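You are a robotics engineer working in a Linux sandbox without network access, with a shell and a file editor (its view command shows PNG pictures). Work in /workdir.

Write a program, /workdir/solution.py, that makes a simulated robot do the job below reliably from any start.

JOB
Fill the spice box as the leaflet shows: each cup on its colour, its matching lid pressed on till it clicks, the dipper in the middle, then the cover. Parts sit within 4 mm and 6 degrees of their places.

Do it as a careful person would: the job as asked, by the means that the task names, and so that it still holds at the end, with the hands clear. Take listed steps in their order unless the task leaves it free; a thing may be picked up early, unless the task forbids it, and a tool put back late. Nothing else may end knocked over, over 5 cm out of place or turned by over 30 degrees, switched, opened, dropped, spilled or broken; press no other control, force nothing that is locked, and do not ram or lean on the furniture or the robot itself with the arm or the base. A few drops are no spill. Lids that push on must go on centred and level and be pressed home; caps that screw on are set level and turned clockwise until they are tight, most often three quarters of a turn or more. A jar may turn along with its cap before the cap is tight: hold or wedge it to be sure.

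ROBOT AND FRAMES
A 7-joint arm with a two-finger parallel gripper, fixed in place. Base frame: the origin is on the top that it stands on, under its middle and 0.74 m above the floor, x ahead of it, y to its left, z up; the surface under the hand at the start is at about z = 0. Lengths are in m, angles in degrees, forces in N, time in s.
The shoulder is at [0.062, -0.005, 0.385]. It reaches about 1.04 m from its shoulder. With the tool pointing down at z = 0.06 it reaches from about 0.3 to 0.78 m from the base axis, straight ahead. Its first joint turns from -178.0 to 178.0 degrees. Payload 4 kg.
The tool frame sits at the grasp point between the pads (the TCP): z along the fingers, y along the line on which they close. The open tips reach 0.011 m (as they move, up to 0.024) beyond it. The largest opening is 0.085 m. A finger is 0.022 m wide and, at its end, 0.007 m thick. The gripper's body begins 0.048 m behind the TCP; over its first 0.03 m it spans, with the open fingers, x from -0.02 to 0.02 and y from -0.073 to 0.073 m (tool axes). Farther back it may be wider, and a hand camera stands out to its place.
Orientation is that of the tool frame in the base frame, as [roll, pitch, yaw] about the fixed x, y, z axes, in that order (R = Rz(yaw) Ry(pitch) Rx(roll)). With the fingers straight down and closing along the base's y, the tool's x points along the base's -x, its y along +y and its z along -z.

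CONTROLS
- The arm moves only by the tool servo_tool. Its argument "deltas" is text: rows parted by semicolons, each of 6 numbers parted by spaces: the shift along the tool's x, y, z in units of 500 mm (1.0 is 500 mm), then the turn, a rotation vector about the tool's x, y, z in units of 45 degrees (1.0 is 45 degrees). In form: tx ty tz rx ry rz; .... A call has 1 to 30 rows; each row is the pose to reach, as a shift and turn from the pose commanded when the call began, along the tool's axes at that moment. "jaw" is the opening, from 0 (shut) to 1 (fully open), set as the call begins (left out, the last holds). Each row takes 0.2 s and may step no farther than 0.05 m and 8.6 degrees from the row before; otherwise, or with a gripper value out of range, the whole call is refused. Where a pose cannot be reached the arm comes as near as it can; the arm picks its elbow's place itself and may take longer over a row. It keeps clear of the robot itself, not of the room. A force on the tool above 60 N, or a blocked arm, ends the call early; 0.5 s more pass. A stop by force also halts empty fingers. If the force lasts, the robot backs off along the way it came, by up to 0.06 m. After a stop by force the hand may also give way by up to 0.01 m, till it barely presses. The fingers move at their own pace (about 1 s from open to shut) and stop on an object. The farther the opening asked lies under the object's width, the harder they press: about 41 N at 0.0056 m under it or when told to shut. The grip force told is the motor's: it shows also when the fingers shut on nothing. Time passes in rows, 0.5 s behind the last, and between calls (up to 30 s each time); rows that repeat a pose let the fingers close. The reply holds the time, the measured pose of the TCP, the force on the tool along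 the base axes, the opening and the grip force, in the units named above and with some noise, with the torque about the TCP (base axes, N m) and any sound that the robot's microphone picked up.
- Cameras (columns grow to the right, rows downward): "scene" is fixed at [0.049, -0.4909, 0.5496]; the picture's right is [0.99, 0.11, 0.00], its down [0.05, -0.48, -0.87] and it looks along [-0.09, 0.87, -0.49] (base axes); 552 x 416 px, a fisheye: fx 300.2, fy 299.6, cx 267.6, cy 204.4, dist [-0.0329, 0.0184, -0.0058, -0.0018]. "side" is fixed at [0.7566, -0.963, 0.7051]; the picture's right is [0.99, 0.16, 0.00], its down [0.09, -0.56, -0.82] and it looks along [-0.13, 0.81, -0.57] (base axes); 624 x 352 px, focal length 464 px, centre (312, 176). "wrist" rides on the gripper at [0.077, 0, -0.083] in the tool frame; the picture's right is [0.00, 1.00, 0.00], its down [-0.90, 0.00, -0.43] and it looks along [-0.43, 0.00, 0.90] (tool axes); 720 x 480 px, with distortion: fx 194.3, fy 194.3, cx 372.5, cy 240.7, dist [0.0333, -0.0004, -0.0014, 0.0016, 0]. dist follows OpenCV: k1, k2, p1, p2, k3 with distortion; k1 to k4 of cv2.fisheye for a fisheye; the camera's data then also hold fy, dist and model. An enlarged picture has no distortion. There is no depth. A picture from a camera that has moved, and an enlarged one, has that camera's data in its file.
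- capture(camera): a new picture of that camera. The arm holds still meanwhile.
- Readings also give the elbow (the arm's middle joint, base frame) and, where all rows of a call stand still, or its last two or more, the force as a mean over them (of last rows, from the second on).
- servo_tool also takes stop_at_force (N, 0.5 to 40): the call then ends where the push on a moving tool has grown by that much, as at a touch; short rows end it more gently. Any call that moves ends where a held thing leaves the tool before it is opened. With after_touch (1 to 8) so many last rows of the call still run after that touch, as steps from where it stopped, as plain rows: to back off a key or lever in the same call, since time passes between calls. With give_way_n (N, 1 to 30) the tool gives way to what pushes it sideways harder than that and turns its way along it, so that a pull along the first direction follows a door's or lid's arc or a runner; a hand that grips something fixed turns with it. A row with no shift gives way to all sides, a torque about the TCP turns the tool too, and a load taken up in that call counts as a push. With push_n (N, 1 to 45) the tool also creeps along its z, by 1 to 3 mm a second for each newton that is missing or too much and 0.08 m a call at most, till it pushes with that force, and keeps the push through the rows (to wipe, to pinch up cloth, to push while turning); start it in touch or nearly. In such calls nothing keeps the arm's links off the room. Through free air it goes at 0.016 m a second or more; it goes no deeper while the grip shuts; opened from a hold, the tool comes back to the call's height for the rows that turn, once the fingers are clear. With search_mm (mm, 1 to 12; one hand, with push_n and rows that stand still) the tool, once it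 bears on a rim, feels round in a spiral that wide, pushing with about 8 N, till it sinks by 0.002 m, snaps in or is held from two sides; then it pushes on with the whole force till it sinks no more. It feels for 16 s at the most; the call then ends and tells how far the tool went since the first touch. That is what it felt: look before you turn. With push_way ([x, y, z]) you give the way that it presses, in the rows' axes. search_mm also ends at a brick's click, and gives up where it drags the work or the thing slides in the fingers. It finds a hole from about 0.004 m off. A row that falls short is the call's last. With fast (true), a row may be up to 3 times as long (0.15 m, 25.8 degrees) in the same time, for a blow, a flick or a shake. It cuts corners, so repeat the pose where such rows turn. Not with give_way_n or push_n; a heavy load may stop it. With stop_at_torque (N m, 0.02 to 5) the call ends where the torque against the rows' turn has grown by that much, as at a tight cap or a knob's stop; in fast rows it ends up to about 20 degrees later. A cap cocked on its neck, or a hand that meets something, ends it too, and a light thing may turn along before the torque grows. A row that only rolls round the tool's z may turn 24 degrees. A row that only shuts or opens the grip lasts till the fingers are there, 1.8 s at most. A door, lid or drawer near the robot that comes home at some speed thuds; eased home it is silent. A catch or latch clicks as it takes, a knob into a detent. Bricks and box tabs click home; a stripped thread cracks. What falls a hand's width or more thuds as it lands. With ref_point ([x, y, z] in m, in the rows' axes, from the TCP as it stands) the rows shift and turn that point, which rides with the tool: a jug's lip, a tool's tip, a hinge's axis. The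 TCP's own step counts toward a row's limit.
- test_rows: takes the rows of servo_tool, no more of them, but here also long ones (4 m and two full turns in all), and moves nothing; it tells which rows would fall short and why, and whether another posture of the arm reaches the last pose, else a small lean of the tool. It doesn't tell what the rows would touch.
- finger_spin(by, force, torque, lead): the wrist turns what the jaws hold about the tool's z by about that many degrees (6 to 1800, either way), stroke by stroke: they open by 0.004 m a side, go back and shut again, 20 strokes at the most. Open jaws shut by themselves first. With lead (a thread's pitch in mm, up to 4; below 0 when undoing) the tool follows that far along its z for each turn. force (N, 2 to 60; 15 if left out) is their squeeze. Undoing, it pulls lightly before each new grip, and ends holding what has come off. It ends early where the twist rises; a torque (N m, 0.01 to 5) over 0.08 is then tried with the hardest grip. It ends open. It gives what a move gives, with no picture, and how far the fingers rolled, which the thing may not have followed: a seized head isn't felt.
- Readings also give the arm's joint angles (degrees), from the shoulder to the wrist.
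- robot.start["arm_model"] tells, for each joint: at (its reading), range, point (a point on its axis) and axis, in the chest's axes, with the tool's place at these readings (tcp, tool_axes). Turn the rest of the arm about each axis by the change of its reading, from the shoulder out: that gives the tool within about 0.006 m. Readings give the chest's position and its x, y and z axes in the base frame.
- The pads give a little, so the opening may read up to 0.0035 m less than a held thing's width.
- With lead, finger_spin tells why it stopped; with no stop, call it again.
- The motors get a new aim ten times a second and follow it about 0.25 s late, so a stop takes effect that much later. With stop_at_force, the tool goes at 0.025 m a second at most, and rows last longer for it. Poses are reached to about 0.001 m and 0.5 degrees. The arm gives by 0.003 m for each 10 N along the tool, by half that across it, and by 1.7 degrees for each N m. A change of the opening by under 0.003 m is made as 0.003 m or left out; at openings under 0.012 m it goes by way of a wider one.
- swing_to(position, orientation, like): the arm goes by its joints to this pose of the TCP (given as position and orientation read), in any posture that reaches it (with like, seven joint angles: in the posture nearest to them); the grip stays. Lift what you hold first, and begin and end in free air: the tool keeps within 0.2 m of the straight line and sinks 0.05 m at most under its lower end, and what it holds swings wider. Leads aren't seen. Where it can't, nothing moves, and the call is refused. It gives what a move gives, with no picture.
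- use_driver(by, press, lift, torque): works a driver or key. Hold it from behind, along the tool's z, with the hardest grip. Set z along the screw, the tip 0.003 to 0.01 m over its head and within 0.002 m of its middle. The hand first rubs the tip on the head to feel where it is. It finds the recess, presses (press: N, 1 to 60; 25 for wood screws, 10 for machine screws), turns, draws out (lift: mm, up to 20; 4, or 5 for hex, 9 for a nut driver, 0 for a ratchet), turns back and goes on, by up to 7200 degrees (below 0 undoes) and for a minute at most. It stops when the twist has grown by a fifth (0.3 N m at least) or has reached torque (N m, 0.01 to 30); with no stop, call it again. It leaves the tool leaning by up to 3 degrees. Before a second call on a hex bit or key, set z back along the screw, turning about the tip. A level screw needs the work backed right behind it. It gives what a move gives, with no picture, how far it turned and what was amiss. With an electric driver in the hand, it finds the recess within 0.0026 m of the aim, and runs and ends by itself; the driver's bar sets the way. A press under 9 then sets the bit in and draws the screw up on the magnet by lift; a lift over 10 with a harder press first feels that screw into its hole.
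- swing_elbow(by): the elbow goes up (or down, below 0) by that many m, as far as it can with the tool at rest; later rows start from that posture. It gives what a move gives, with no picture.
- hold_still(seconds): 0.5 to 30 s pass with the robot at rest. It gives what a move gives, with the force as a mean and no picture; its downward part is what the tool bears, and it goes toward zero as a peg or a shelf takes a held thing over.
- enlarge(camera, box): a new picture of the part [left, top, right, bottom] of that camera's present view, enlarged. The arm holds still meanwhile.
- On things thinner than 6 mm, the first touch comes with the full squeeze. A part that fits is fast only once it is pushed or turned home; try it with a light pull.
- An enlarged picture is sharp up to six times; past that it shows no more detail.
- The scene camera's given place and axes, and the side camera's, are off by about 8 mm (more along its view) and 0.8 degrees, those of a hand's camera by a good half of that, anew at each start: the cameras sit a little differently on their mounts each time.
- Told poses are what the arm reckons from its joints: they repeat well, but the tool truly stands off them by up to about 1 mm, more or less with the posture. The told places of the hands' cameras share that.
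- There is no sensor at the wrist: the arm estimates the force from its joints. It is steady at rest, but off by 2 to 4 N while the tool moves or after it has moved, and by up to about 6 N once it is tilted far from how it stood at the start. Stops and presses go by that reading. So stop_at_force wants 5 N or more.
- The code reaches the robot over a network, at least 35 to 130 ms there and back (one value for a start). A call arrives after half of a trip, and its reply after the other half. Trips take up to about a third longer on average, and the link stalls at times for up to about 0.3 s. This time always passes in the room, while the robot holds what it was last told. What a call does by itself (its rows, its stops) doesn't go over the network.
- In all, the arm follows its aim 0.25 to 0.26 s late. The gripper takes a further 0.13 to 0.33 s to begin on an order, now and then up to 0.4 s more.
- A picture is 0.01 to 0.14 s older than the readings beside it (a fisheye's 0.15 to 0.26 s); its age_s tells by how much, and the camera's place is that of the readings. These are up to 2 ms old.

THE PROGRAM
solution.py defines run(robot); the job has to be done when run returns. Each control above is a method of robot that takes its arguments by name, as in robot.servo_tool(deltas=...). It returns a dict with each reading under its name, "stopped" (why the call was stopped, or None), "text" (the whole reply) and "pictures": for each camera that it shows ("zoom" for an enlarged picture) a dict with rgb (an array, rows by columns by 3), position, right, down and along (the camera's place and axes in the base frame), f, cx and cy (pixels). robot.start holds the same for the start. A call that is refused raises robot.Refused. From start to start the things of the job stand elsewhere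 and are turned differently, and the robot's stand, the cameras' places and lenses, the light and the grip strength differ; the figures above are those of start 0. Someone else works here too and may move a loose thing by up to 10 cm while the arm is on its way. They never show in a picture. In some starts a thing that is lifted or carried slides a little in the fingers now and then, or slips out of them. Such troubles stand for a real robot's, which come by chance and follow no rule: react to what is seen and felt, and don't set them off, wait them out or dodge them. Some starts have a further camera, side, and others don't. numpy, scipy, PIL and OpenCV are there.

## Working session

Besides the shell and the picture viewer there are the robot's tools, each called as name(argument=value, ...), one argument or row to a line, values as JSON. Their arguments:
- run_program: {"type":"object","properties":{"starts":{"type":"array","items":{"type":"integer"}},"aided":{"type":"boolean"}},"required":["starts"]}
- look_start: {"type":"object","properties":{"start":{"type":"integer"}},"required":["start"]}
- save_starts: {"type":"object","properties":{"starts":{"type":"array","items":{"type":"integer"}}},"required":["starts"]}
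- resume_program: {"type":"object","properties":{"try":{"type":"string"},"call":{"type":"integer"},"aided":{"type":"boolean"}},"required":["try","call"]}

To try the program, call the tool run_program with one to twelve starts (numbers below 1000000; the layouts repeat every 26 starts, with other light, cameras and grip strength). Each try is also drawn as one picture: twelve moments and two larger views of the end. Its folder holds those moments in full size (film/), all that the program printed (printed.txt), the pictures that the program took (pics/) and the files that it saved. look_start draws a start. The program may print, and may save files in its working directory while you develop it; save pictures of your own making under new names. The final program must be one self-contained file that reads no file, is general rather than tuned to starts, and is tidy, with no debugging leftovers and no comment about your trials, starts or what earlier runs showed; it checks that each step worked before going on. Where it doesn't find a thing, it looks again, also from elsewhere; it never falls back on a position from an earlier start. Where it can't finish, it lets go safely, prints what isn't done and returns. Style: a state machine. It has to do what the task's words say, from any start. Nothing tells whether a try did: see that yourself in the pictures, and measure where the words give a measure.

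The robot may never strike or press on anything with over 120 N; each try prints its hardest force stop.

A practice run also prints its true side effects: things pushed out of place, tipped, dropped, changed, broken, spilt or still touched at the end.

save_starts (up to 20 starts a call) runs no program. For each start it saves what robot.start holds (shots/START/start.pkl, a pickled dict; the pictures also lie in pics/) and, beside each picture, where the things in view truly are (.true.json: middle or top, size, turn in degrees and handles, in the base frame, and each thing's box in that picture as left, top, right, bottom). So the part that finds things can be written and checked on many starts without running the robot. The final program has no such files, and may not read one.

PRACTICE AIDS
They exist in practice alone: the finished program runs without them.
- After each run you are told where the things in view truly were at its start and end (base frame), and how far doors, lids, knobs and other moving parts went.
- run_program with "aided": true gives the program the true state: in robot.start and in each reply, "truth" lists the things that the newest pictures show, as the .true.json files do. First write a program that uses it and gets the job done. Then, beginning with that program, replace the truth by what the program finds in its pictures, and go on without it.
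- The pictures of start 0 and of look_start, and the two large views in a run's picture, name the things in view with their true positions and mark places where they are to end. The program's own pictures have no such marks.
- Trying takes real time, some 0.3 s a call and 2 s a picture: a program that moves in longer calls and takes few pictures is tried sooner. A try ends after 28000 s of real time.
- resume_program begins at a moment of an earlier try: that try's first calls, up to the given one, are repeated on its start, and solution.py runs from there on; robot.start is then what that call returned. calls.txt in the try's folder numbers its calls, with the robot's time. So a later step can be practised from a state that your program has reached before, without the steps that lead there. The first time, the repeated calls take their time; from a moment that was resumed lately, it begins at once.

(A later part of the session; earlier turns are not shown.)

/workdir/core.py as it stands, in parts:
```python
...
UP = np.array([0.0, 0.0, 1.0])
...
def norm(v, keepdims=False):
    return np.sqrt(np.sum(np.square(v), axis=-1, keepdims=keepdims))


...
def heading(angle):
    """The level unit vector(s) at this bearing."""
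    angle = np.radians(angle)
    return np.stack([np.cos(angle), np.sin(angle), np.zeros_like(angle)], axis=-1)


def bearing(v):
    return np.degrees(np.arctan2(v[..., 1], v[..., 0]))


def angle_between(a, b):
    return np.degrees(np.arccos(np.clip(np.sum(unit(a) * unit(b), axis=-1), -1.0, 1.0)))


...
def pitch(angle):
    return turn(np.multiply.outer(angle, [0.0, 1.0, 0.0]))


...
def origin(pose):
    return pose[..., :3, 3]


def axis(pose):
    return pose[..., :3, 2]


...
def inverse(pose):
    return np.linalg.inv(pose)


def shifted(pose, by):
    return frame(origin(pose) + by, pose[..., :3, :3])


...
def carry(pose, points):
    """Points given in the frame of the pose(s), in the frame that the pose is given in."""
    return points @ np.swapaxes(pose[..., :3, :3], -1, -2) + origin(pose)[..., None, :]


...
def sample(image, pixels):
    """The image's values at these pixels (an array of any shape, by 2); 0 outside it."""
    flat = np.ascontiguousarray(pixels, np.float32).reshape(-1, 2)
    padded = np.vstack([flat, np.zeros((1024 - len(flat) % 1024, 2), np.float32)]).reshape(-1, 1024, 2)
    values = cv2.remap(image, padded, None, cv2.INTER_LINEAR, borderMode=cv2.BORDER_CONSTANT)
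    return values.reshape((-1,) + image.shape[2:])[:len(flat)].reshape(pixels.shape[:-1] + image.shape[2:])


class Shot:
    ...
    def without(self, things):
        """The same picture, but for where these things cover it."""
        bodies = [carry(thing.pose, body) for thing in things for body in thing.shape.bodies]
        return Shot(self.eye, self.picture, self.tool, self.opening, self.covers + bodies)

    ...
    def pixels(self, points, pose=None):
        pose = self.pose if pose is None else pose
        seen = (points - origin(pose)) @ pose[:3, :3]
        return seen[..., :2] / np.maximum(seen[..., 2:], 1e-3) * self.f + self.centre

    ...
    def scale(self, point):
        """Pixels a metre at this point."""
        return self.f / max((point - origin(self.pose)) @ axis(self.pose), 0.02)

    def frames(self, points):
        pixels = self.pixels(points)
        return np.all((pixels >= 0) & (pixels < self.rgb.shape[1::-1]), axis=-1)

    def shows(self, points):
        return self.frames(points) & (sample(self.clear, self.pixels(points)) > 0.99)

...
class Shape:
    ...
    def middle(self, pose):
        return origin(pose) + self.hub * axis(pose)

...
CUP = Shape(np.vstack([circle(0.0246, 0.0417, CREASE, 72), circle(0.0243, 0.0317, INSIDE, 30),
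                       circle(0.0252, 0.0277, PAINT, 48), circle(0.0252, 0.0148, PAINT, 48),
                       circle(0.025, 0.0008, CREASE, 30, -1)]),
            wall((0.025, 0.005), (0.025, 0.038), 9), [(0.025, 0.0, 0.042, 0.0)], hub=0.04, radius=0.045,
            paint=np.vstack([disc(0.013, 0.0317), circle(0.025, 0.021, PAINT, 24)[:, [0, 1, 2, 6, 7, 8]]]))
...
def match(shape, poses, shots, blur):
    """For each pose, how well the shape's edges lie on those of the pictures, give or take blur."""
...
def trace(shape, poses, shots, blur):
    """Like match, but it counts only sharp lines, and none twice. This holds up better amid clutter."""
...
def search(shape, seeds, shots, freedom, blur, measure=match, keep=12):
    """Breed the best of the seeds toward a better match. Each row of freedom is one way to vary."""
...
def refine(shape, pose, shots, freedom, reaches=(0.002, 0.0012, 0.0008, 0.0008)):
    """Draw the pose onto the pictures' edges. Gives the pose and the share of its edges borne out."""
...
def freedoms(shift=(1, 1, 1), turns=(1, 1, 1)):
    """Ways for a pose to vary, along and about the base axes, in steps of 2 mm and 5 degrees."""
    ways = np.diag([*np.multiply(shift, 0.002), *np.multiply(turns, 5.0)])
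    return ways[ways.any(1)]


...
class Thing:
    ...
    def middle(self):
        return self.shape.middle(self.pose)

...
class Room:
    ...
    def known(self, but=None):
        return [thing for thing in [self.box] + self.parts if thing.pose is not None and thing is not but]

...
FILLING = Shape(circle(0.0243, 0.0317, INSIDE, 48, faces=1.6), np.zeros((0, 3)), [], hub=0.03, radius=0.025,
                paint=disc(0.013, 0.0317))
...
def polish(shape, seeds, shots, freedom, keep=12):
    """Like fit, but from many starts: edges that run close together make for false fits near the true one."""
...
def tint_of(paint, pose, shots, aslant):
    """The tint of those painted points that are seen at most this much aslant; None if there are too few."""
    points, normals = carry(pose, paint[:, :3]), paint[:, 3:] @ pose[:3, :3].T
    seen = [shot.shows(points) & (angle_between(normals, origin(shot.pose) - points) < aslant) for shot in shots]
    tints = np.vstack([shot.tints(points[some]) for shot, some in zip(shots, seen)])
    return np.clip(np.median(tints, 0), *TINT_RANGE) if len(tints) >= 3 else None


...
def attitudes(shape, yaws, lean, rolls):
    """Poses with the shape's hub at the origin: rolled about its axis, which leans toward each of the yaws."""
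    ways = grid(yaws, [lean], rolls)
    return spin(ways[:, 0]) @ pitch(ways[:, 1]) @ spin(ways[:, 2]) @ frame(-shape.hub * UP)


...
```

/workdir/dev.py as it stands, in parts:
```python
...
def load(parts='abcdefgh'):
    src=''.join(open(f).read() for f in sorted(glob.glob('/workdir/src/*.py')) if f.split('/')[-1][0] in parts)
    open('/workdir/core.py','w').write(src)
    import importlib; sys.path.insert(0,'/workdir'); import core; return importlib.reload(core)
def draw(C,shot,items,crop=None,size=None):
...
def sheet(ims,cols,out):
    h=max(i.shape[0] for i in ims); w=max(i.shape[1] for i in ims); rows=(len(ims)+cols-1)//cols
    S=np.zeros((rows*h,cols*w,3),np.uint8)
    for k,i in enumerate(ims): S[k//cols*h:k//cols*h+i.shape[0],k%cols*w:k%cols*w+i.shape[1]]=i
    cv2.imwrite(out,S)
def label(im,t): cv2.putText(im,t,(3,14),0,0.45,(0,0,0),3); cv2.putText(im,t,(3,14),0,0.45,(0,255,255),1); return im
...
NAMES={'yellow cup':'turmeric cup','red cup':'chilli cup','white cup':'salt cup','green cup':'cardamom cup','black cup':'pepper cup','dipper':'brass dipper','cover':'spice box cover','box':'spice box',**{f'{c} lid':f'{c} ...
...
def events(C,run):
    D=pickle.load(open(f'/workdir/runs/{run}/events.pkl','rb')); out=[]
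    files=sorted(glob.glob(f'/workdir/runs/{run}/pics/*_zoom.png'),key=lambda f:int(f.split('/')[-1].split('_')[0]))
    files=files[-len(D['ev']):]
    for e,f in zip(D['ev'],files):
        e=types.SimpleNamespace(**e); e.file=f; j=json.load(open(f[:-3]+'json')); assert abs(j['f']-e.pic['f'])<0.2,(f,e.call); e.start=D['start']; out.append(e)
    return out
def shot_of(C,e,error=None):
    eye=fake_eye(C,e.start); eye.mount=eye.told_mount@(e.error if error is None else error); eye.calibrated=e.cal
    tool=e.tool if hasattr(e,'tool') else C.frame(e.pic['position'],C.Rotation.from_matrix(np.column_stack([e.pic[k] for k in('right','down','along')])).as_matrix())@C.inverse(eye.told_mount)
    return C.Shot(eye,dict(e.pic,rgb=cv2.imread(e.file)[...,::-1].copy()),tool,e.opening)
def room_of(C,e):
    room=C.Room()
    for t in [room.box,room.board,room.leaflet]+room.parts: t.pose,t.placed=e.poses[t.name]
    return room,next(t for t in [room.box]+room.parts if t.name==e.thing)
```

```bash
cd /workdir; cp solution.py solution_020.py; cp -r src src_020; ls runs/020_start1001 runs/020_start1001/pics | head -30; ls runs/020_start1001/film; cat tl.py | head -30; cat dev.py
```

```text
runs/020_start1001:
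calls.txt
film
film.png
pics
printed.txt
solution.py

runs/020_start1001/pics:
000_scene.json
000_scene.png
000_side.json
000_side.png
000_wrist.json
000_wrist.png
002_zoom.json
002_zoom.png
005_zoom.json
005_zoom.png
007_zoom.json
007_zoom.png
010_zoom.json
010_zoom.png
014_zoom.json
014_zoom.png
016_zoom.json
016_zoom.png
020_zoom.json
020_zoom.png
024_zoom.json
00_0s.png
01_29s.png
02_58s.png
03_99s.png
04_120s.png
05_152s.png
06_180s.png
07_226s.png
08_270s.png
09_339s.png
10_401s.png
11_473s.png
import re,sys,numpy as np,itertools
num=lambda s:np.array([float(x) for x in re.findall(r'-?\d+\.?\d*',s)])
for run in sys.argv[1:]:
    out=[]; thing=last=None; call=0; hot=False
    def add(x):
        global last
        if thing!=last: out.append('\n  '+thing+':'); last=thing
        out.append(x)
    for l in open(f'runs/{run}/log.txt'):
        m=re.match(r'#(\d+) \S+ t=\S+ (\w+) \[(.*)\]',l)
        if m:
            call,state,thing=int(m[1]),m[2],m[3]
            if state in('PUT_ASIDE','SEEK_BOX','GIVE_UP'): add(state)
            continue
        if l.startswith('DROP'): add('DROP')
        elif 'rummage' in l: add('-')
        elif 'confirm' in l:
            a,b=l.split('truth'); t=num(b)
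            if 'None' in a: continue
            out.pop() if out[-1]=='-' else 0
            d=np.linalg.norm(num(a)[:3]-t[:3]*1000); add(f'#{call}'+('R' if d<45 else 'FP')+f'(t{num(a)[3]:.0f}/{t[3]:.0f} z{t[2]*1000:.0f})')
        elif l.startswith('PRINT') and 'forced' not in l and 'Not done' not in l and 'filled' not in l:
            w=l.split(': ',1)[1]; add({'it is not wh':'lost','the jaws did':'jaws','the fingers ':'touch','it does not ':'nosit','it is not to':'unseen'}.get(w[:12],w[:26].strip().replace(' ','_'))+f'@{call}')
        elif re.search(r'goal \[',l) and thing==last: add('OK')
        elif state=='RELEASE' and 0: pass
    s=' '.join(out); s=re.sub(r'(- ){3,}',lambda m:f'-x{len(m[0])//2} ',s)
    ok=[x.strip() for x in s.split('\n') if re.fullmatch(r'\s*[\w ]+: DROP (- )?#\d+R\S+ \S+ OK\s*',x)]
    print(run,len(ok),'plain:',' '.join(re.sub(r'.*? ?(\w+): .*\((\S+) .*',r'\1\2',x) for x in ok)); [print(x[:330]) for x in s.split('\n') if x.strip() and x.strip() not in ok]
import json,numpy as np,cv2,pickle,glob,types,time,sys
def load(parts='abcdefgh'):
    src=''.join(open(f).read() for f in sorted(glob.glob('/workdir/src/*.py')) if f.split('/')[-1][0] in parts)
    open('/workdir/core.py','w').write(src)
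    import importlib; sys.path.insert(0,'/workdir'); import core; return importlib.reload(core)
def draw(C,shot,items,crop=None,size=None):
    im=shot.rgb[...,::-1].copy(); k=1
    if crop is not None:
        c=shot.pixels(crop[0]); h=crop[1]*shot.scale(crop[0]); k=size/(2*h)
        M=np.array([[k,0,size/2-k*c[0]],[0,k,size/2-k*c[1]]]); im=cv2.warpAffine(im,M,(size,size),flags=cv2.INTER_CUBIC)
    else: M=np.array([[1,0,0],[0,1,0.]])
    for shape,pose,col in items:
        px,n,w=(a[0] for a in shape.project(pose[None],shot)); cl=C.sample(shot.clear,px)
        for p,ww,c in zip(px@M[:,:2].T+M[:,2],w,cl):
            if ww>0.3 and np.abs(p).max()<3000: cv2.circle(im,(int(p[0]*16),int(p[1]*16)),16,col if c>0.99 else (128,128,128),-1,cv2.LINE_AA,4)
    return im
def sheet(ims,cols,out):
    h=max(i.shape[0] for i in ims); w=max(i.shape[1] for i in ims); rows=(len(ims)+cols-1)//cols
    S=np.zeros((rows*h,cols*w,3),np.uint8)
    for k,i in enumerate(ims): S[k//cols*h:k//cols*h+i.shape[0],k%cols*w:k%cols*w+i.shape[1]]=i
    cv2.imwrite(out,S)
def label(im,t): cv2.putText(im,t,(3,14),0,0.45,(0,0,0),3); cv2.putText(im,t,(3,14),0,0.45,(0,255,255),1); return im
def fake_eye(C,start):
    robot=types.SimpleNamespace(start=start); arm=C.Arm(robot); return C.Eye(arm)
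def survey(C,path):
    D=pickle.load(open(path,'rb')); eye=fake_eye(C,D['start'])
    S={}
    for r in D['log']: S.setdefault(r['what'],[]).append(C.Shot(eye,r['pic'],C.camera_pose(r['pic'])@C.inverse(eye.told_mount),r['opening']))
    T={k:C.shifted(C.spin(float(t['yaw'])),[*t['centre'][:2],t['foot_top_z'][0]]) for k,t in D['truth'].items() if 'foot_top_z' in t}
    return eye,S,T,D['truth']
def err(C,p,t,per=360):
    if p is None: return 'None'
    return '%s %.1f'%(((p-t)[:3,3]*1000).round(1),(C.bearing(p[:3,0])-C.bearing(t[:3,0])+per/2)%per-per/2)
NAMES={'yellow cup':'turmeric cup','red cup':'chilli cup','white cup':'salt cup','green cup':'cardamom cup','black cup':'pepper cup','dipper':'brass dipper','cover':'spice box cover','box':'spice box',**{f'{c} lid':f'{c} knobbed lid' for c in('yellow','red','white','green','black')}}
def centre(C,t): return C.origin(t.pose)+C.axis(t.pose)*max(s[2] for s in t.shape.solids)/2
def events(C,run):
    D=pickle.load(open(f'/workdir/runs/{run}/events.pkl','rb')); out=[]
    files=sorted(glob.glob(f'/workdir/runs/{run}/pics/*_zoom.png'),key=lambda f:int(f.split('/')[-1].split('_')[0]))
    files=files[-len(D['ev']):]
    for e,f in zip(D['ev'],files):
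        e=types.SimpleNamespace(**e); e.file=f; j=json.load(open(f[:-3]+'json')); assert abs(j['f']-e.pic['f'])<0.2,(f,e.call); e.start=D['start']; out.append(e)
    return out
def shot_of(C,e,error=None):
    eye=fake_eye(C,e.start); eye.mount=eye.told_mount@(e.error if error is None else error); eye.calibrated=e.cal
    tool=e.tool if hasattr(e,'tool') else C.frame(e.pic['position'],C.Rotation.from_matrix(np.column_stack([e.pic[k] for k in('right','down','along')])).as_matrix())@C.inverse(eye.told_mount)
    return C.Shot(eye,dict(e.pic,rgb=cv2.imread(e.file)[...,::-1].copy()),tool,e.opening)
def room_of(C,e):
    room=C.Room()
    for t in [room.box,room.board,room.leaflet]+room.parts: t.pose,t.placed=e.poses[t.name]
    return room,next(t for t in [room.box]+room.parts if t.name==e.thing)
```

View /workdir/runs/020_start1004/film.png

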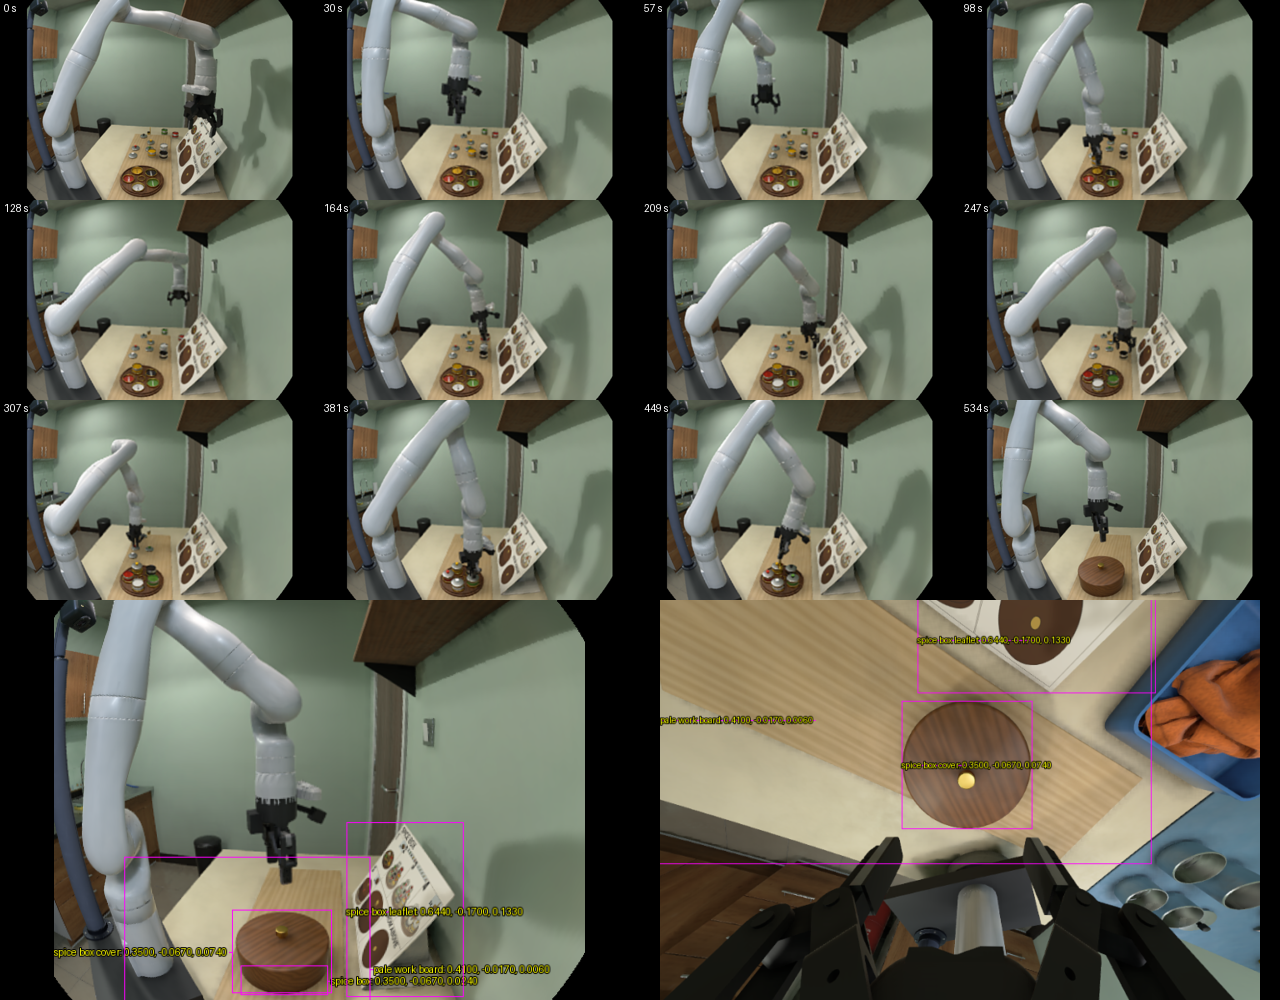

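```bash
cd /workdir; cat > chk.py <<'E'
import sys,numpy as np
# start, box x y yaw, red, yellow, black, green, white (x y each), dipper x y yaw, cover x y   [mm]
for l in sys.stdin:
    v=[float(x) for x in l.split()]
    if not v: continue
    s,b,yaw=int(v[0]),np.array(v[1:3]),v[3]
    e=[np.linalg.norm(np.array(v[4+2*i:6+2*i])-b-62*np.array([np.cos(np.radians(yaw+a)),np.sin(np.radians(yaw+a))])) for i,a in enumerate((90,18,306,234,162))]
    print(s,'cups max %.1f dipper %.1f mm %.0f deg cover %.1f'%(max(e),np.linalg.norm(v[14:16]-b),(v[16]-yaw+180)%360-180,np.linalg.norm(v[17:19]-b)))
E
python3 chk.py <<'E'
1001 379 -49 -135 422 -93 351 -103 316 -39 369 12 434 -22 379 -48 -137 379 -49
1002 286 196 -91 348 195 304 138 236 161 237 234 307 256 285 197 -92 286 196
1003 283 200 -92 345 198 300 141 232 166 234 238 304 258 283 199 -92 283 199
1004 350 -67 57 298 -33 367 -8 412 -65 372 -124 300 -106 350 -66 60 350 -67
1005 367 -45 134 321 -87 312 -16 378 15 429 -37 395 -100 367 -46 134 367 -45
1006 386 15 -40 426 63 442 -8 381 -46 325 0 353 67 386 15 -41 386 14
1007 302 283 -90 363 283 322 225 252 248 252 319 322 342 302 284 -91 302 284
1008 328 -35 117 272 -62 284 8 356 21 390 -44 338 -96 329 -35 116 326 -36
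1009 311 21 55 261 56 330 79 373 21 332 -38 262 -16 312 21 56 313 21
1010 396 1 30 365 55 437 47 454 -23 390 -60 335 -11 398 0 30 397 1
1011 285 263 -90 347 263 304 205 234 227 234 301 304 321 285 264 -93 285 264
1012 319 -67 149 287 -120 258 -53 313 -5 375 -42 359 -114 319 -68 150 319 -67
E
python3 tl.py 019_start11 019_start16 019_start20 019_start1 019_start9 019_start14 019_start22
```

```text
1001 cups max 1.8 dipper 1.0 mm -2 deg cover 0.0
1002 cups max 1.6 dipper 1.4 mm -1 deg cover 0.0
1003 cups max 0.8 dipper 1.0 mm 0 deg cover 1.0
1004 cups max 1.8 dipper 1.0 mm 3 deg cover 0.0
1005 cups max 1.8 dipper 1.0 mm 0 deg cover 0.0
1006 cups max 1.5 dipper 0.0 mm -1 deg cover 1.0
1007 cups max 1.5 dipper 1.0 mm -1 deg cover 1.0
1008 cups max 1.4 dipper 1.0 mm -1 deg cover 2.2
1009 cups max 1.6 dipper 1.0 mm 1 deg cover 2.0
1010 cups max 1.8 dipper 2.2 mm 0 deg cover 1.0
1011 cups max 1.8 dipper 1.0 mm -3 deg cover 1.0
1012 cups max 1.3 dipper 1.0 mm 1 deg cover 0.0
019_start11 0 plain: 
  white cup: DROP #69R(t90/90 z37) lost@77 #80R(t90/90 z37) lost@87 #90R(t89/90 z37) lost@98 #132R(t90/90 z37) lost@140 #142R(t90/90 z37) lost@148 #150R(t90/90 z37) lost@157 #160R(t90/90 z37) OK 
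  yellow lid: jaws@199 lost@204 #206R(t0/0 z25) DROP - #220R(t44/44 z58) OK 
  white cup: nosit@255 nosit@264 nosit@272 nosit@280 nosit@288 GIVE_UP
019_start16 2 plain: cupt7/7 cupt90/90
  green lid: jaws@208 lost@213 #215R(t0/0 z25) OK 
  black lid: DROP #245R(t34/35 z39) nosit@262 nosit@274 nosit@286 SEEK_BOX PUT_ASIDE nosit@319 nosit@331 nosit@343 nosit@355 nosit@367 nosit@379 nosit@391 nosit@403 nosit@415 GIVE_UP PUT_ASIDE
019_start20 0 plain: 
  yellow lid: DROP -x4 #114R(t0/0 z25) OK 
  green lid: DROP -x9 unseen@207 -x17 unseen@288 
  black lid: the_arm_was_stopped_on_its@453 #455R(t0/0 z25) OK 
  green lid: -x5 #477R(t140/142 z26) lost@542 -x4 #544R(t141/142 z26) lost@583 #585R(t141/142 z26) lost@593 -x3 #595R(t141/142 z26) lost@618 -x5 #620FP(t65/142 z26) lost@670 -x15 #673FP(t108/142 z26) lost@811 -x22 unseen@813 GIVE_UP
019_start1 3 plain: cupt1/0 lidt13/13 lidt1/0
  dipper: DROP - #242R(t31/32 z56) there_is_no_way_to_grip_it@257 there_is_no_way_to_grip_it@263 there_is_no_way_to_grip_it@269 there_is_no_way_to_grip_it@275 there_is_no_way_to_grip_it@281 there_is_no_way_to_grip_it@287 there_is_no_way_to_grip_it@293 there_is_no_way_to_grip_it@299 there_is_no_way_to_grip_it@305 there_is_no_way_
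019_start9 1 plain: cupt89/90
  red lid: DROP -x9 unseen@165 -x17 unseen@244 
  white lid: DROP #413R(t46/46 z62) there_is_no_way_to_grip_it@423 there_is_no_way_to_grip_it@429 there_is_no_way_to_grip_it@435 
  red lid: -x24 unseen@467 
  white lid: there_is_no_way_to_grip_it@679 there_is_no_way_to_grip_it@685 there_is_no_way_to_grip_it@691 
  red lid: -x7 #691FP(t73/149 z38) lost@769 -x19 unseen@772 
  white lid: there_is_no_way_to_grip_it@928 there_is_no_way_to_grip_it@934 there_is_no_way_to_grip_it@940 
  red lid: -x19 unseen@940 -x12 #1090FP(t90/149 z38) lost@1202 GIVE_UP
019_start14 4 plain: cupt0/0 lidt11/12 lidt26/26 lidt1/0
  black cup: the_arm_was_stopped_on_its@109 #110R(t0/0 z33) DROP #126R(t0/0 z45) OK 
  red lid: DROP -x7 #176FP(t88/180 z37) lost@244 - #247FP(t99/180 z37) lost@267 #269FP(t98/180 z37) lost@278 
  red lid: -x8 #360FP(t63/180 z37) lost@448 -x4 unseen@451 unseen@508 unseen@530 unseen@552 GIVE_UP
019_start22 1 plain: lidt0/0
  yellow cup: DROP #37R(t89/90 z37) the_arm_was_stopped_on_its@48 #50R(t47/47 z56) OK 
  green cup: the_arm_was_stopped_on_its@108 - #110R(t0/0 z21) OK 
  green lid: DROP -x9 unseen@229 -x15 #312FP(t79/180 z37) lost@446 #464FP(t101/180 z37) lost@470 - - #472FP(t93/180 z37) lost@505 -x6 #507FP(t64/180 z37) lost@568 -x21 unseen@570 -x10 #774FP(t78/180 z37) lost@881 -x18 unseen@883 -x18 #1044FP(t110/180 z37) lost@1228 GIVE_UP
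```

```bash
cd /workdir; python3 - <<'E'
import re,glob,numpy as np
num=lambda s:np.array([float(x) for x in re.findall(r'-?\d+\.?\d*',s)])
seen=set()
for f in sorted(glob.glob('runs/*/log.txt')):
    st=th=None; g=None; tg=0; drop=False
    for l in open(f):
        m=re.match(r'#(\d+) \S+ t=(\S+) (\w+) \[(.*)\]',l)
        if m:
            st,th=m[3],m[4]; drop=False
            if st=='CARRY_OVER': cc=int(m[1])
        m=re.match(r'\s+#(\d+) \[(.*?)\] F',l)
        if m and st=='GRIP': g=num(m[2])
        if m and 'left the tool' in l and g is not None:
            d=num(m[2])-g
            print(f[5:-8],th,st,'call+%d'%(int(m[1])-cc),'row',re.search(r'row (\d+)',l)[1],'dxy %.0f dz %.0f'%(np.hypot(*d[:2]),d[2]))
E
```

```text
012_start3 green cup CARRY_OVER call+1 row 6 dxy 0 dz 90
012_start3 cover CARRY_OVER call+1 row 4 dxy 1 dz 74
016_start18 black cup CARRY_OVER call+1 row 5 dxy 0 dz 72
016_start23 dipper CARRY_OVER call+2 row 4 dxy 86 dz 103
016_start8 dipper CARRY_OVER call+2 row 11 dxy 277 dz 92
018_start14 green cup CARRY_OVER call+2 row 4 dxy 72 dz 106
018_start20 yellow cup CARRY_OVER call+2 row 4 dxy 78 dz 66
018_start22 red cup CARRY_OVER call+1 row 4 dxy 0 dz 71
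018_start24 green cup CARRY_OVER call+2 row 10 dxy 239 dz 82
019_start14 yellow cup CARRY_OVER call+2 row 4 dxy 86 dz 66
019_start14 black cup CARRY_OVER call+1 row 5 dxy 0 dz 72
019_start17 green lid CARRY_OVER call+2 row 7 dxy 151 dz 90
019_start20 yellow lid CARRY_OVER call+2 row 10 dxy 227 dz 73
019_start20 black lid CARRY_OVER call+2 row 9 dxy 225 dz 101
019_start22 yellow cup CARRY_OVER call+2 row 14 dxy 59 dz 74
019_start22 green cup CARRY_OVER call+2 row 6 dxy 147 dz 84
019_start24 green lid CARRY_OVER call+2 row 6 dxy 112 dz 92
```

```bash
cd /workdir; grep -v 'J#' runs/019_start11/log.txt | sed -n '/^#69 /,/^#100 /p' | cut -c1-170 | head -24; echo ...; grep -v 'J#' runs/019_start11/log.txt | sed -n '/^#160 /,/^#190 /p' | cut -c1-170| head -40; echo ...; grep -v 'J#' runs/019_start11/log.txt | grep -A22 INSPECT | head -34 | cut -c1-170; cat t29.py
```

```text
#69 832s t=151 RECOVER [white cup]
#69 832s t=151 CHOOSE_PART [white cup]
#69 832s t=151 SEEK [white cup]
      rummage leads [[541.0, 3.0, 37.0], [499.0, -2.0, 38.0], [589.0, -99.0, 84.0], [449.0, -68.0, 86.0], [472.0, -201.0, 80.0], [521.0, -15.0, 28.0], [405.0, 20.0, 90.0]
      confirm [541.6   2.3  36.9] t90 truth [([0.52, -0.001, 0.037], 90, 0)]
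      white cup [541.6   2.3  36.9] t89.7 ERR [ 0.8  0.9 -0. ] t90 y96.0 
#73 939s t=172 CHOOSE_PART [white cup]
#73 939s t=172 INSPECT [white cup]
      fit [378.3 -48.7  12. ] t0.0 y-135 share 0.74
      examine 1 [ 350.1 -103.3   24. ] t0.0 y0 share 0.72
      examine 1 [422.9 -92.1  24. ] t0.0 y0 share 0.70
      unplaced []
#75 956s t=176 CHOOSE_PART [white cup]
#75 956s t=176 APPROACH [white cup]
      plan_grasp w50 lean 90 pick twist 7 lean [-0.   0.3  0. ]
      examine 1 [541.9   2.8  36. ] t88.7 y-93 share 0.67
      white cup [499.7  -2.1  37. ] t91.3 ERR [ 0.5  1.3 -0.5] t90 y96.0 
#77 974s t=180 APPROACH [white cup]
      plan_grasp w50 lean 54 pick twist -6 lean [-16.1  36.5   0. ]
      examine 2 [499.2  -2.3  37.5] t90.7 y-82 share 0.62
   !! Trouble('it is not where it was')
PRINT white cup: it is not where it was
#80 1011s t=187 RECOVER [white cup]
#80 1011s t=187 CHOOSE_PART [white cup]
...
#160 1923s t=448 RECOVER [white cup]
#160 1923s t=448 CHOOSE_PART [white cup]
#160 1923s t=448 SEEK [white cup]
      rummage leads [[499.0, -2.0, 38.0], [499.0, -3.0, 38.0], [541.0, 1.0, 37.0], [541.0, 1.0, 37.0], [623.0, -42.0, -15.0], [624.0, -43.0, -17.0], [458.0, -252.0, 30.0]
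      confirm [499.4  -2.8  37.3] t90 truth [([0.52, -0.001, 0.037], 90, 0)]
      white cup [499.4  -2.8  37.3] t90.0 ERR [0.3 0.5 0.2] t90 y96.0 
#164 2012s t=475 CHOOSE_PART [white cup]
#164 2012s t=475 APPROACH [white cup]
      plan_grasp w50 lean 54 pick twist -6 lean [-16.   35.2   0. ]
      examine 1 [499.2  -2.8  36.8] t90.0 y97 share 0.73
      white cup [499.2  -2.8  36.8] t90.0 ERR [ 0.1  0.6 -0.2] t90 y96.0 
#166 2024s t=479 APPROACH [white cup]
      plan_grasp w50 lean 54 pick twist -6 lean [-16.   35.2   0. ]
      examine 2 [499.7  -2.6  37.9] t90.6 y97 share 0.79
      white cup [542.    1.9  37.4] t89.4 ERR [1.1 0.7 0.6] t90 y96.0 
#168 2032s t=482 APPROACH [white cup]
      plan_grasp w50 lean 90 pick twist 6 lean [0.  0.6 0. ]
      examine 2 [541.7   1.7  37.5] t89.4 y95 share 0.76
      white cup [541.7   1.7  37.5] t89.4 ERR [0.8 0.5 0.7] t90 y96.0 
#170 2043s t=486 APPROACH [white cup]
      plan_grasp w50 lean 90 pick twist 6 lean [0.  0.6 0. ]
      white cup [541.7   1.7  37.5] t89.4 ERR [0.8 0.5 0.7] t90 y96.0 
#170 2046s t=486 GRIP [white cup]
      #171 [521.8  -0.6  88.9] F [-0.3, 1.9, 1.2] op 68.0 0.0 
      #172 [521.4  -0.7  53.8] F [-0.4, 1.2, -1.0] op 68.0 0.0 8.0
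      #173 [521.3  -0.5  53.9] F [-1.0, 0.5, -0.1] op 50.0 30.3 
#173 2067s t=494 CARRY_OVER [white cup]
      plan_landing [609.4  32.5  36.9] stopover True twist 14
#175 2081s t=498 ALIGN [white cup]
      find_held [609.2  32.2  89.5] t90.1 y107 share 0.64 slid [-0.6  0.3  0.6] turn [ 0.  -0.1 -0. ]
      plan_landing [609.4  32.5  36.9] stopover True twist 14
#177 2092s t=501 SET_DOWN [white cup]
      #178 [590.7  27.3  54.3] F [-2.4, 0.1, 0.0] op 50.0 30.2 8.0 stopped in row 11: the force on the tool changed by as much as was ask
      short 0.7 lateral [0.9 0.5]
#178 2104s t=504 RELEASE [white cup]
      #179 [590.6  27.3  54.2] F [-2.3, 0.1, -0.3] op 60.8 0.1 
      #180 [589.9  27.1 124.3] F [-1.6, 2.3, 0.6] op 60.8 0.1 
#180 2117s t=507 CHOOSE_PART [white cup]
#180 2117s t=507 APPROACH [white cup]
      plan_grasp w50 lean 42 pick twist 27 lean [  0. -48.   0.]
...
#73 939s t=172 INSPECT [white cup]
      fit [378.3 -48.7  12. ] t0.0 y-135 share 0.74
      examine 1 [ 350.1 -103.3   24. ] t0.0 y0 share 0.72
      examine 1 [422.9 -92.1  24. ] t0.0 y0 share 0.70
      unplaced []
#75 956s t=176 CHOOSE_PART [white cup]
#75 956s t=176 APPROACH [white cup]
      plan_grasp w50 lean 90 pick twist 7 lean [-0.   0.3  0. ]
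      examine 1 [541.9   2.8  36. ] t88.7 y-93 share 0.67
      white cup [499.7  -2.1  37. ] t91.3 ERR [ 0.5  1.3 -0.5] t90 y96.0 
#77 974s t=180 APPROACH [white cup]
      plan_grasp w50 lean 54 pick twist -6 lean [-16.1  36.5   0. ]
      examine 2 [499.2  -2.3  37.5] t90.7 y-82 share 0.62
   !! Trouble('it is not where it was')
PRINT white cup: it is not where it was
#80 1011s t=187 RECOVER [white cup]
#80 1011s t=187 CHOOSE_PART [white cup]
#80 1011s t=187 SEEK [white cup]
      rummage leads [[542.0, 2.0, 37.0], [542.0, 2.0, 37.0], [500.0, -3.0, 36.0], [387.0, -1.0, 60.0], [757.0, -115.0, 59.0]]
      confirm [541.5   2.   37. ] t90 truth [([0.52, -0.001, 0.037], 90, 0)]
      white cup [541.5   2.   37. ] t89.6 ERR [0.7 0.6 0.1] t90 y96.0 
#84 1125s t=211 CHOOSE_PART [white cup]
#84 1125s t=211 APPROACH [white cup]
--
#250 2727s t=680 INSPECT [red lid]
      fit [378.1 -48.9  12. ] t0.0 y-134 share 0.76
      examine 1 [ 350.4 -103.5   59. ] t0.0 y0 share 0.71
      examine 1 [423.2 -93.1  24. ] t0.0 y0 share 0.66
      examine 1 [433.1 -19.2  24. ] t0.0 y0 share 0.66
      examine 1 [368.2  12.   24. ] t0.0 y0 share 0.70
      examine 1 [318.2 -40.4  24. ] t0.0 y0 share 0.70
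      unplaced ['white cup']
#253 2751s t=687 CHOOSE_PART [red lid]
#253 2751s t=687 APPROACH [white cup]
from dev import *
C=load(); ims=[]
for run,calls in [(a.split(':')[0],[int(x) for x in a.split(':')[1].split(',')]) for a in sys.argv[1:]]:
    for e in events(C,run):
        if e.call in calls:
            s=shot_of(C,e); room,th=room_of(C,e)
            ims.append(label(draw(C,s,[(th.shape,th.pose,(255,0,255))] if th.pose is not None else [],crop=(th.middle+[0,0,0.015],0.05),size=400),f'{run} #{e.call} {e.state}'))
sheet(ims,3,'v/a.png')
```

```bash
cd /workdir; export OMP_NUM_THREADS=1; python3 t29.py 019_start11:77,80,166,168,252,255 && python3 -c "
import cv2; im=cv2.imread('v/a.png'); cv2.imwrite('v/a.png',cv2.resize(im,None,fx=0.85,fy=0.85,interpolation=cv2.INTER_AREA))"; grep -v 'J#' runs/019_start11/log.txt | sed -n '/^#253 .*APPROACH/,/^#264 /p' | cut -c1-150 | head -20; python3 - <<'E'
from dev import *
C=load(); print([(e.call,e.state) for e in events(C,'019_start11') if 66<e.call<90 or 245<e.call<265])
E
```

```text
#253 2751s t=687 APPROACH [white cup]
      white cup [434.2 -19.1  24. ] t0.0 ERR [ 0.2  0.9 -0. ] t180 y169.0 
#255 2771s t=692 CHECK [white cup]
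      examine 1 [424.8 -23.7  28.4] t17.1 y-2 share 0.73
      fit [378.2 -48.8  12. ] t0.0 y-135 share 0.71
   !! Trouble('it does not sit as it should')
PRINT white cup: it does not sit as it should
#258 2792s t=699 RECOVER [white cup]
#258 2792s t=699 CHOOSE_PART [white cup]
#258 2792s t=699 APPROACH [white cup]
      plan_grasp w50 lean 6 pick twist 24 lean [-0.  11.1  0. ]
      examine 1 [431.7 -12.9  26.2] t10.3 y1 share 0.78
      white cup [431.7 -12.9  26.2] t10.3 ERR [-1.   3.6  1.9] t180 y169.0 
#260 2807s t=703 APPROACH [white cup]
      plan_grasp w50 lean 6 pick twist -49 lean [2.7 4.  0. ]
      examine 2 [434.  -19.8  24. ] t0.0 y0 share 0.65
      white cup [434.  -19.8  24. ] t0.0 ERR [0.  0.2 0. ] t180 y169.0 
#262 2818s t=706 APPROACH [white cup]
      white cup [434.  -19.8  24. ] t0.0 ERR [0.  0.2 0. ] t180 y169.0 
#264 2827s t=710 CHECK [white cup]
[(71, 'seek'), (73, 'seek'), (75, 'inspect'), (77, 'approach'), (80, 'approach'), (82, 'seek'), (84, 'seek'), (87, 'approach'), (250, 'release'), (253, 'inspect'), (255, 'approach'), (258, 'check'), (260, 'approach'), (262, 'approach'), (264, 'approach')]
```

View /workdir/v/a.png

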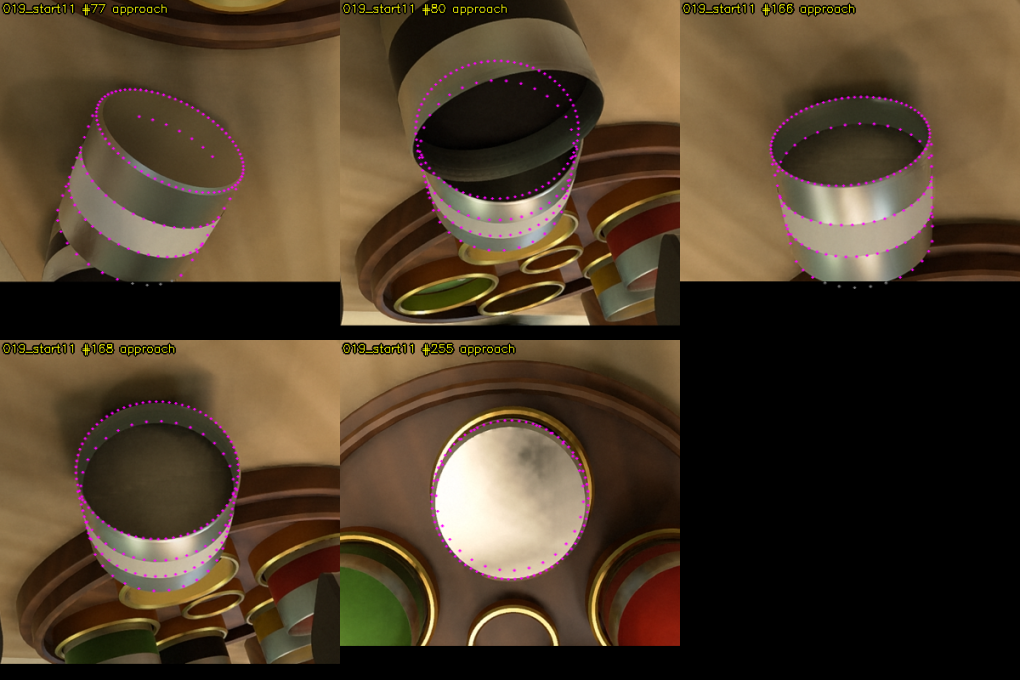

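```bash
cd /workdir; cat sk.py | head -40; ls runs | sed 's/_start.*//' | sort | uniq -c | tr '\n' ' '; python3 - <<'E'
from dev import *
C=load(); e=events(C,'019_start11')[20]; print(e.call,e.truth['salt cup'])
E
```

```text
from dev import *
import os
def seeks(C,pattern='018_*'):
    """groups of seek pictures, with the truth that holds after them"""
    for run in sorted(os.path.basename(r) for r in glob.glob('runs/'+pattern)):
        ev=events(C,run); i=0
        while i<len(ev)-1:
            a,b=ev[i],ev[i+1]
            if a.state==b.state=='seek' and a.thing==b.thing:
                yield run,a,b,b.truth.get(NAMES[b.thing]); i+=2
            else: i+=1
def true_pose(C,shape,t,shots):
    h=max(s[2] for s in shape.solids)/2
    ways=C.attitudes(shape,np.arange(0,360,8) if 3<t['tilt']<177 else [0],t['tilt'],[0] if shape.round else range(0,360,10))
    seeds=C.shifted(ways,np.array(t['centre'])-C.origin(ways)-h*C.axis(ways))
    return C.polish(shape,seeds,shots,C.freedoms(),6)
      1 003       1 004       1 005       1 006       1 007       2 008       5 009       2 010       6 011      12 012       1 013       1 014       1 015      12 016      12 017      12 018      12 019      12 020 55 {'name': 'salt cup', 'centre': [0.625, 0.068, 0.033], 'size': [0.05, 0.05, 0.042], 'yaw': 45.0, 'tilt': 0, 'foot_top_z': [0.012, 0.054], 'call': 55}
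```

```bash
cd /workdir; cat > t46.py <<'E'
# data set of cup ends seen from close by
from dev import *
import os
C=load(); out=[]
for run in sorted(os.path.basename(r) for r in glob.glob('runs/01[6-9]_*')):
    try: ev=events(C,run)
    except Exception as x: print(run,x); continue
    for i,e in enumerate(ev):
        if not e.thing.endswith('cup') or e.state not in('approach','release','seek'): continue
        t=e.truth.get(NAMES[e.thing])
        if not t or t['call']<e.call-1: continue
        if t['tilt']<5 and (run[:3] not in('016','019') or (e.thing[0] not in 'wb' and i%3)): continue
        s=shot_of(C,e); c=np.array(t['centre'])
        if not s.frames(c) or s.scale(c)<1500: continue
        ways=C.attitudes(C.CUP,np.arange(0,360,8) if 3<t['tilt']<177 else [0],t['tilt'],[0])
        seeds=C.shifted(ways,c-C.origin(ways)-0.021*C.axis(ways))
        pose,share=C.polish(C.CUP,seeds,[s],C.freedoms(),4)
        if share<0.45 or np.linalg.norm(C.origin(pose)+0.021*C.axis(pose)-c)>0.004: continue
        facing=C.angle_between(C.axis(pose),C.origin(s.pose)-c)
        label_=None if 60<t['tilt']<120 else bool(facing<90)
        if facing>90: pose=pose@C.shifted(C.pitch(180.),0.0425*C.UP); pose=C.refine(C.CUP,pose,[s],C.freedoms())[0]
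        out.append(dict(run=run,e=e,pose=pose,open=label_,tilt=t['tilt'],theta=C.angle_between(C.axis(pose),C.origin(s.pose)-C.CUP.middle(pose))))
pickle.dump(out,open('ends.pkl','wb'))
import collections; print(collections.Counter((o['e'].thing,o['open']) for o in out))
E
OMP_NUM_THREADS=1 timeout 570 python3 t46.py
```

```text
Counter({('black cup', None): 120, ('white cup', True): 83, ('black cup', True): 75, ('red cup', None): 54, ('green cup', True): 50, ('red cup', True): 43, ('yellow cup', None): 43, ('white cup', None): 41, ('yellow cup', True): 36, ('yellow cup', False): 24, ('green cup', None): 20, ('white cup', False): 11, ('black cup', False): 7, ('green cup', False): 5, ('red cup', False): 3})
```

```bash
cd /workdir; cat > t47.py <<'E'
from dev import *
C=load(); D=pickle.load(open('ends.pkl','rb')); from core import *
def step_feature(pose,shot):
    eye=carry(inverse(pose),origin(shot.pose)[None])[0]
    if angle_between(eye-0.042*UP,UP)>66 or angle_between(eye-0.042*UP,UP)<9: return None
    depths=np.arange(0.003,0.0181,0.0005)
    ring=0.0243*heading(bearing(eye)+180+np.linspace(-48,48,48))
    pts=carry(pose,(ring[None]+np.multiply.outer(0.0417-depths,UP)[:,None]).reshape(-1,3)).reshape(len(depths),4,12,3)
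    if shot.shows(pts).mean()<0.9: return None
    prof=np.log(sample(shot.smooth,shot.pixels(pts))).mean(2)
    g=norm(prof[2:]-prof[:-2]); d=depths[1:-1]
    inn=np.abs(d-0.01)<0.0021
    top=g[inn].max(0); rest=np.median(g[~inn],0)
    return float(np.median(top)),float(np.median(rest)),float(np.median(top/(rest+0.003)))
rows=[]
for o in D:
    s=shot_of(C,o['e']); room,th=room_of(C,o['e'])
    front=[t for t in room.known(but=th) if t is not room.box and norm(t.middle-origin(s.pose))<norm(CUP.middle(o['pose'])-origin(s.pose))-0.015]
    s=s.without(front)
    o['f']=step_feature(o['pose'],s); o['tint']=tint_of(FILLING.paint,o['pose'],[s],62); o['tr']=trace(FILLING,o['pose'][None],[s],0.0007)[0]
pickle.dump(D,open('ends2.pkl','wb'))
for lab in(True,False):
    for col in 'yrwgb':
        v=np.array([o['f'] for o in D if o['open']==lab and o['f'] and o['e'].thing[0]==col])
        if len(v): print(lab,col,len(v),'top',np.percentile(v[:,0],[0,10,50,90,100]).round(3),'ratio',np.percentile(v[:,2],[0,10,50,90,100]).round(1))
L=sorted([o for o in D if o['open'] is None and o['f']],key=lambda o:o['f'][2]); print(len(L),[round(o['f'][2],1) for o in L])
E
OMP_NUM_THREADS=1 timeout 570 python3 t47.py
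```

```text
True y 33 top [0.078 0.158 0.265 0.341 0.476] ratio [ 1.6  4.2  6.8 10.1 13.4]
True r 36 top [0.046 0.185 0.293 0.397 0.617] ratio [ 1.6  5.2  7.1 13.2 16.3]
True w 66 top [0.019 0.095 0.219 0.455 0.599] ratio [ 1.1  3.3  5.9 10.  16.8]
True g 36 top [0.024 0.069 0.192 0.466 0.588] ratio [ 0.9  2.1  6.2 11.4 14.1]
True b 72 top [0.051 0.167 0.347 0.444 0.542] ratio [ 1.3  5.4  6.9  8.9 14.6]
False y 15 top [0.001 0.001 0.003 0.012 0.02 ] ratio [0.2 0.2 0.6 1.1 1.3]
False r 1 top [0.002 0.002 0.002 0.002 0.002] ratio [0.4 0.4 0.4 0.4 0.4]
False w 8 top [0.002 0.002 0.004 0.007 0.012] ratio [0.4 0.4 0.6 1.  1.3]
False g 2 top [0.004 0.004 0.005 0.005 0.005] ratio [0.4 0.5 0.6 0.7 0.8]
False b 5 top [0.003 0.003 0.004 0.01  0.011] ratio [0.6 0.7 0.9 0.9 1. ]
65 [0.4, 0.4, 0.4, 0.4, 0.4, 0.5, 0.5, 0.5, 0.5, 0.5, 0.5, 0.6, 0.6, 0.6, 0.6, 0.6, 0.6, 0.6, 0.6, 0.7, 0.7, 0.7, 0.7, 0.7, 0.7, 0.8, 0.8, 0.8, 0.8, 0.9, 0.9, 0.9, 0.9, 0.9, 0.9, 1.0, 1.0, 1.0, 1.1, 1.1, 1.1, 1.1, 1.2, 1.2, 1.2, 1.3, 3.8, 4.2, 6.0, 6.2, 6.5, 6.8, 6.9, 7.7, 9.1, 9.3, 9.4, 10.0, 10.3, 10.6, 10.6, 10.6, 10.6, 14.1, 15.5]
```

```bash
cd /workdir; cat > t48.py <<'E'
from dev import *
C=load(); D=pickle.load(open('ends2.pkl','rb')); from core import *
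lo=sorted([o for o in D if o['open'] and o['f']],key=lambda o:o['f'][2])[:12]
L=sorted([o for o in D if o['open'] is None and o['f']],key=lambda o:o['f'][2])
print([round(o['f'][0],3) for o in L]); 
print([(round(o['theta']),round(o['f'][0],2),round(o['f'][2],1),o['e'].state[:3]) for o in lo])
sel=lo[:6]+L[40:52]; ims=[]
for o in sel:
    s=shot_of(C,o['e']); ims.append(label(draw(C,s,[(FILLING,o['pose'],(255,0,255))] if o['open'] else [],crop=(CUP.middle(o['pose']),0.033),size=170),'%.3f %.1f %s'%(o['f'][0],o['f'][2],o['e'].thing[0])))
sheet(ims,6,'v/a.png')
E
OMP_NUM_THREADS=1 timeout 570 python3 t48.py
```

```text
[0.002, 0.001, 0.003, 0.002, 0.002, 0.003, 0.003, 0.002, 0.003, 0.002, 0.004, 0.003, 0.002, 0.003, 0.003, 0.003, 0.004, 0.003, 0.004, 0.003, 0.003, 0.003, 0.004, 0.005, 0.004, 0.007, 0.005, 0.004, 0.004, 0.004, 0.007, 0.004, 0.007, 0.006, 0.007, 0.007, 0.008, 0.006, 0.005, 0.012, 0.012, 0.009, 0.014, 0.015, 0.015, 0.008, 0.069, 0.217, 0.556, 0.467, 0.314, 0.338, 0.591, 0.498, 0.327, 0.354, 0.347, 0.307, 0.331, 0.446, 0.291, 0.689, 0.338, 0.466, 0.748]
[(14, 0.02, 0.9, 'see'), (15, 0.02, 1.1, 'see'), (9, 0.02, 1.3, 'see'), (28, 0.06, 1.3, 'see'), (25, 0.05, 1.4, 'see'), (29, 0.08, 1.6, 'see'), (29, 0.05, 1.6, 'see'), (33, 0.04, 1.7, 'see'), (31, 0.04, 1.7, 'see'), (29, 0.07, 1.9, 'see'), (36, 0.05, 1.9, 'see'), (39, 0.07, 2.0, 'see')]
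```

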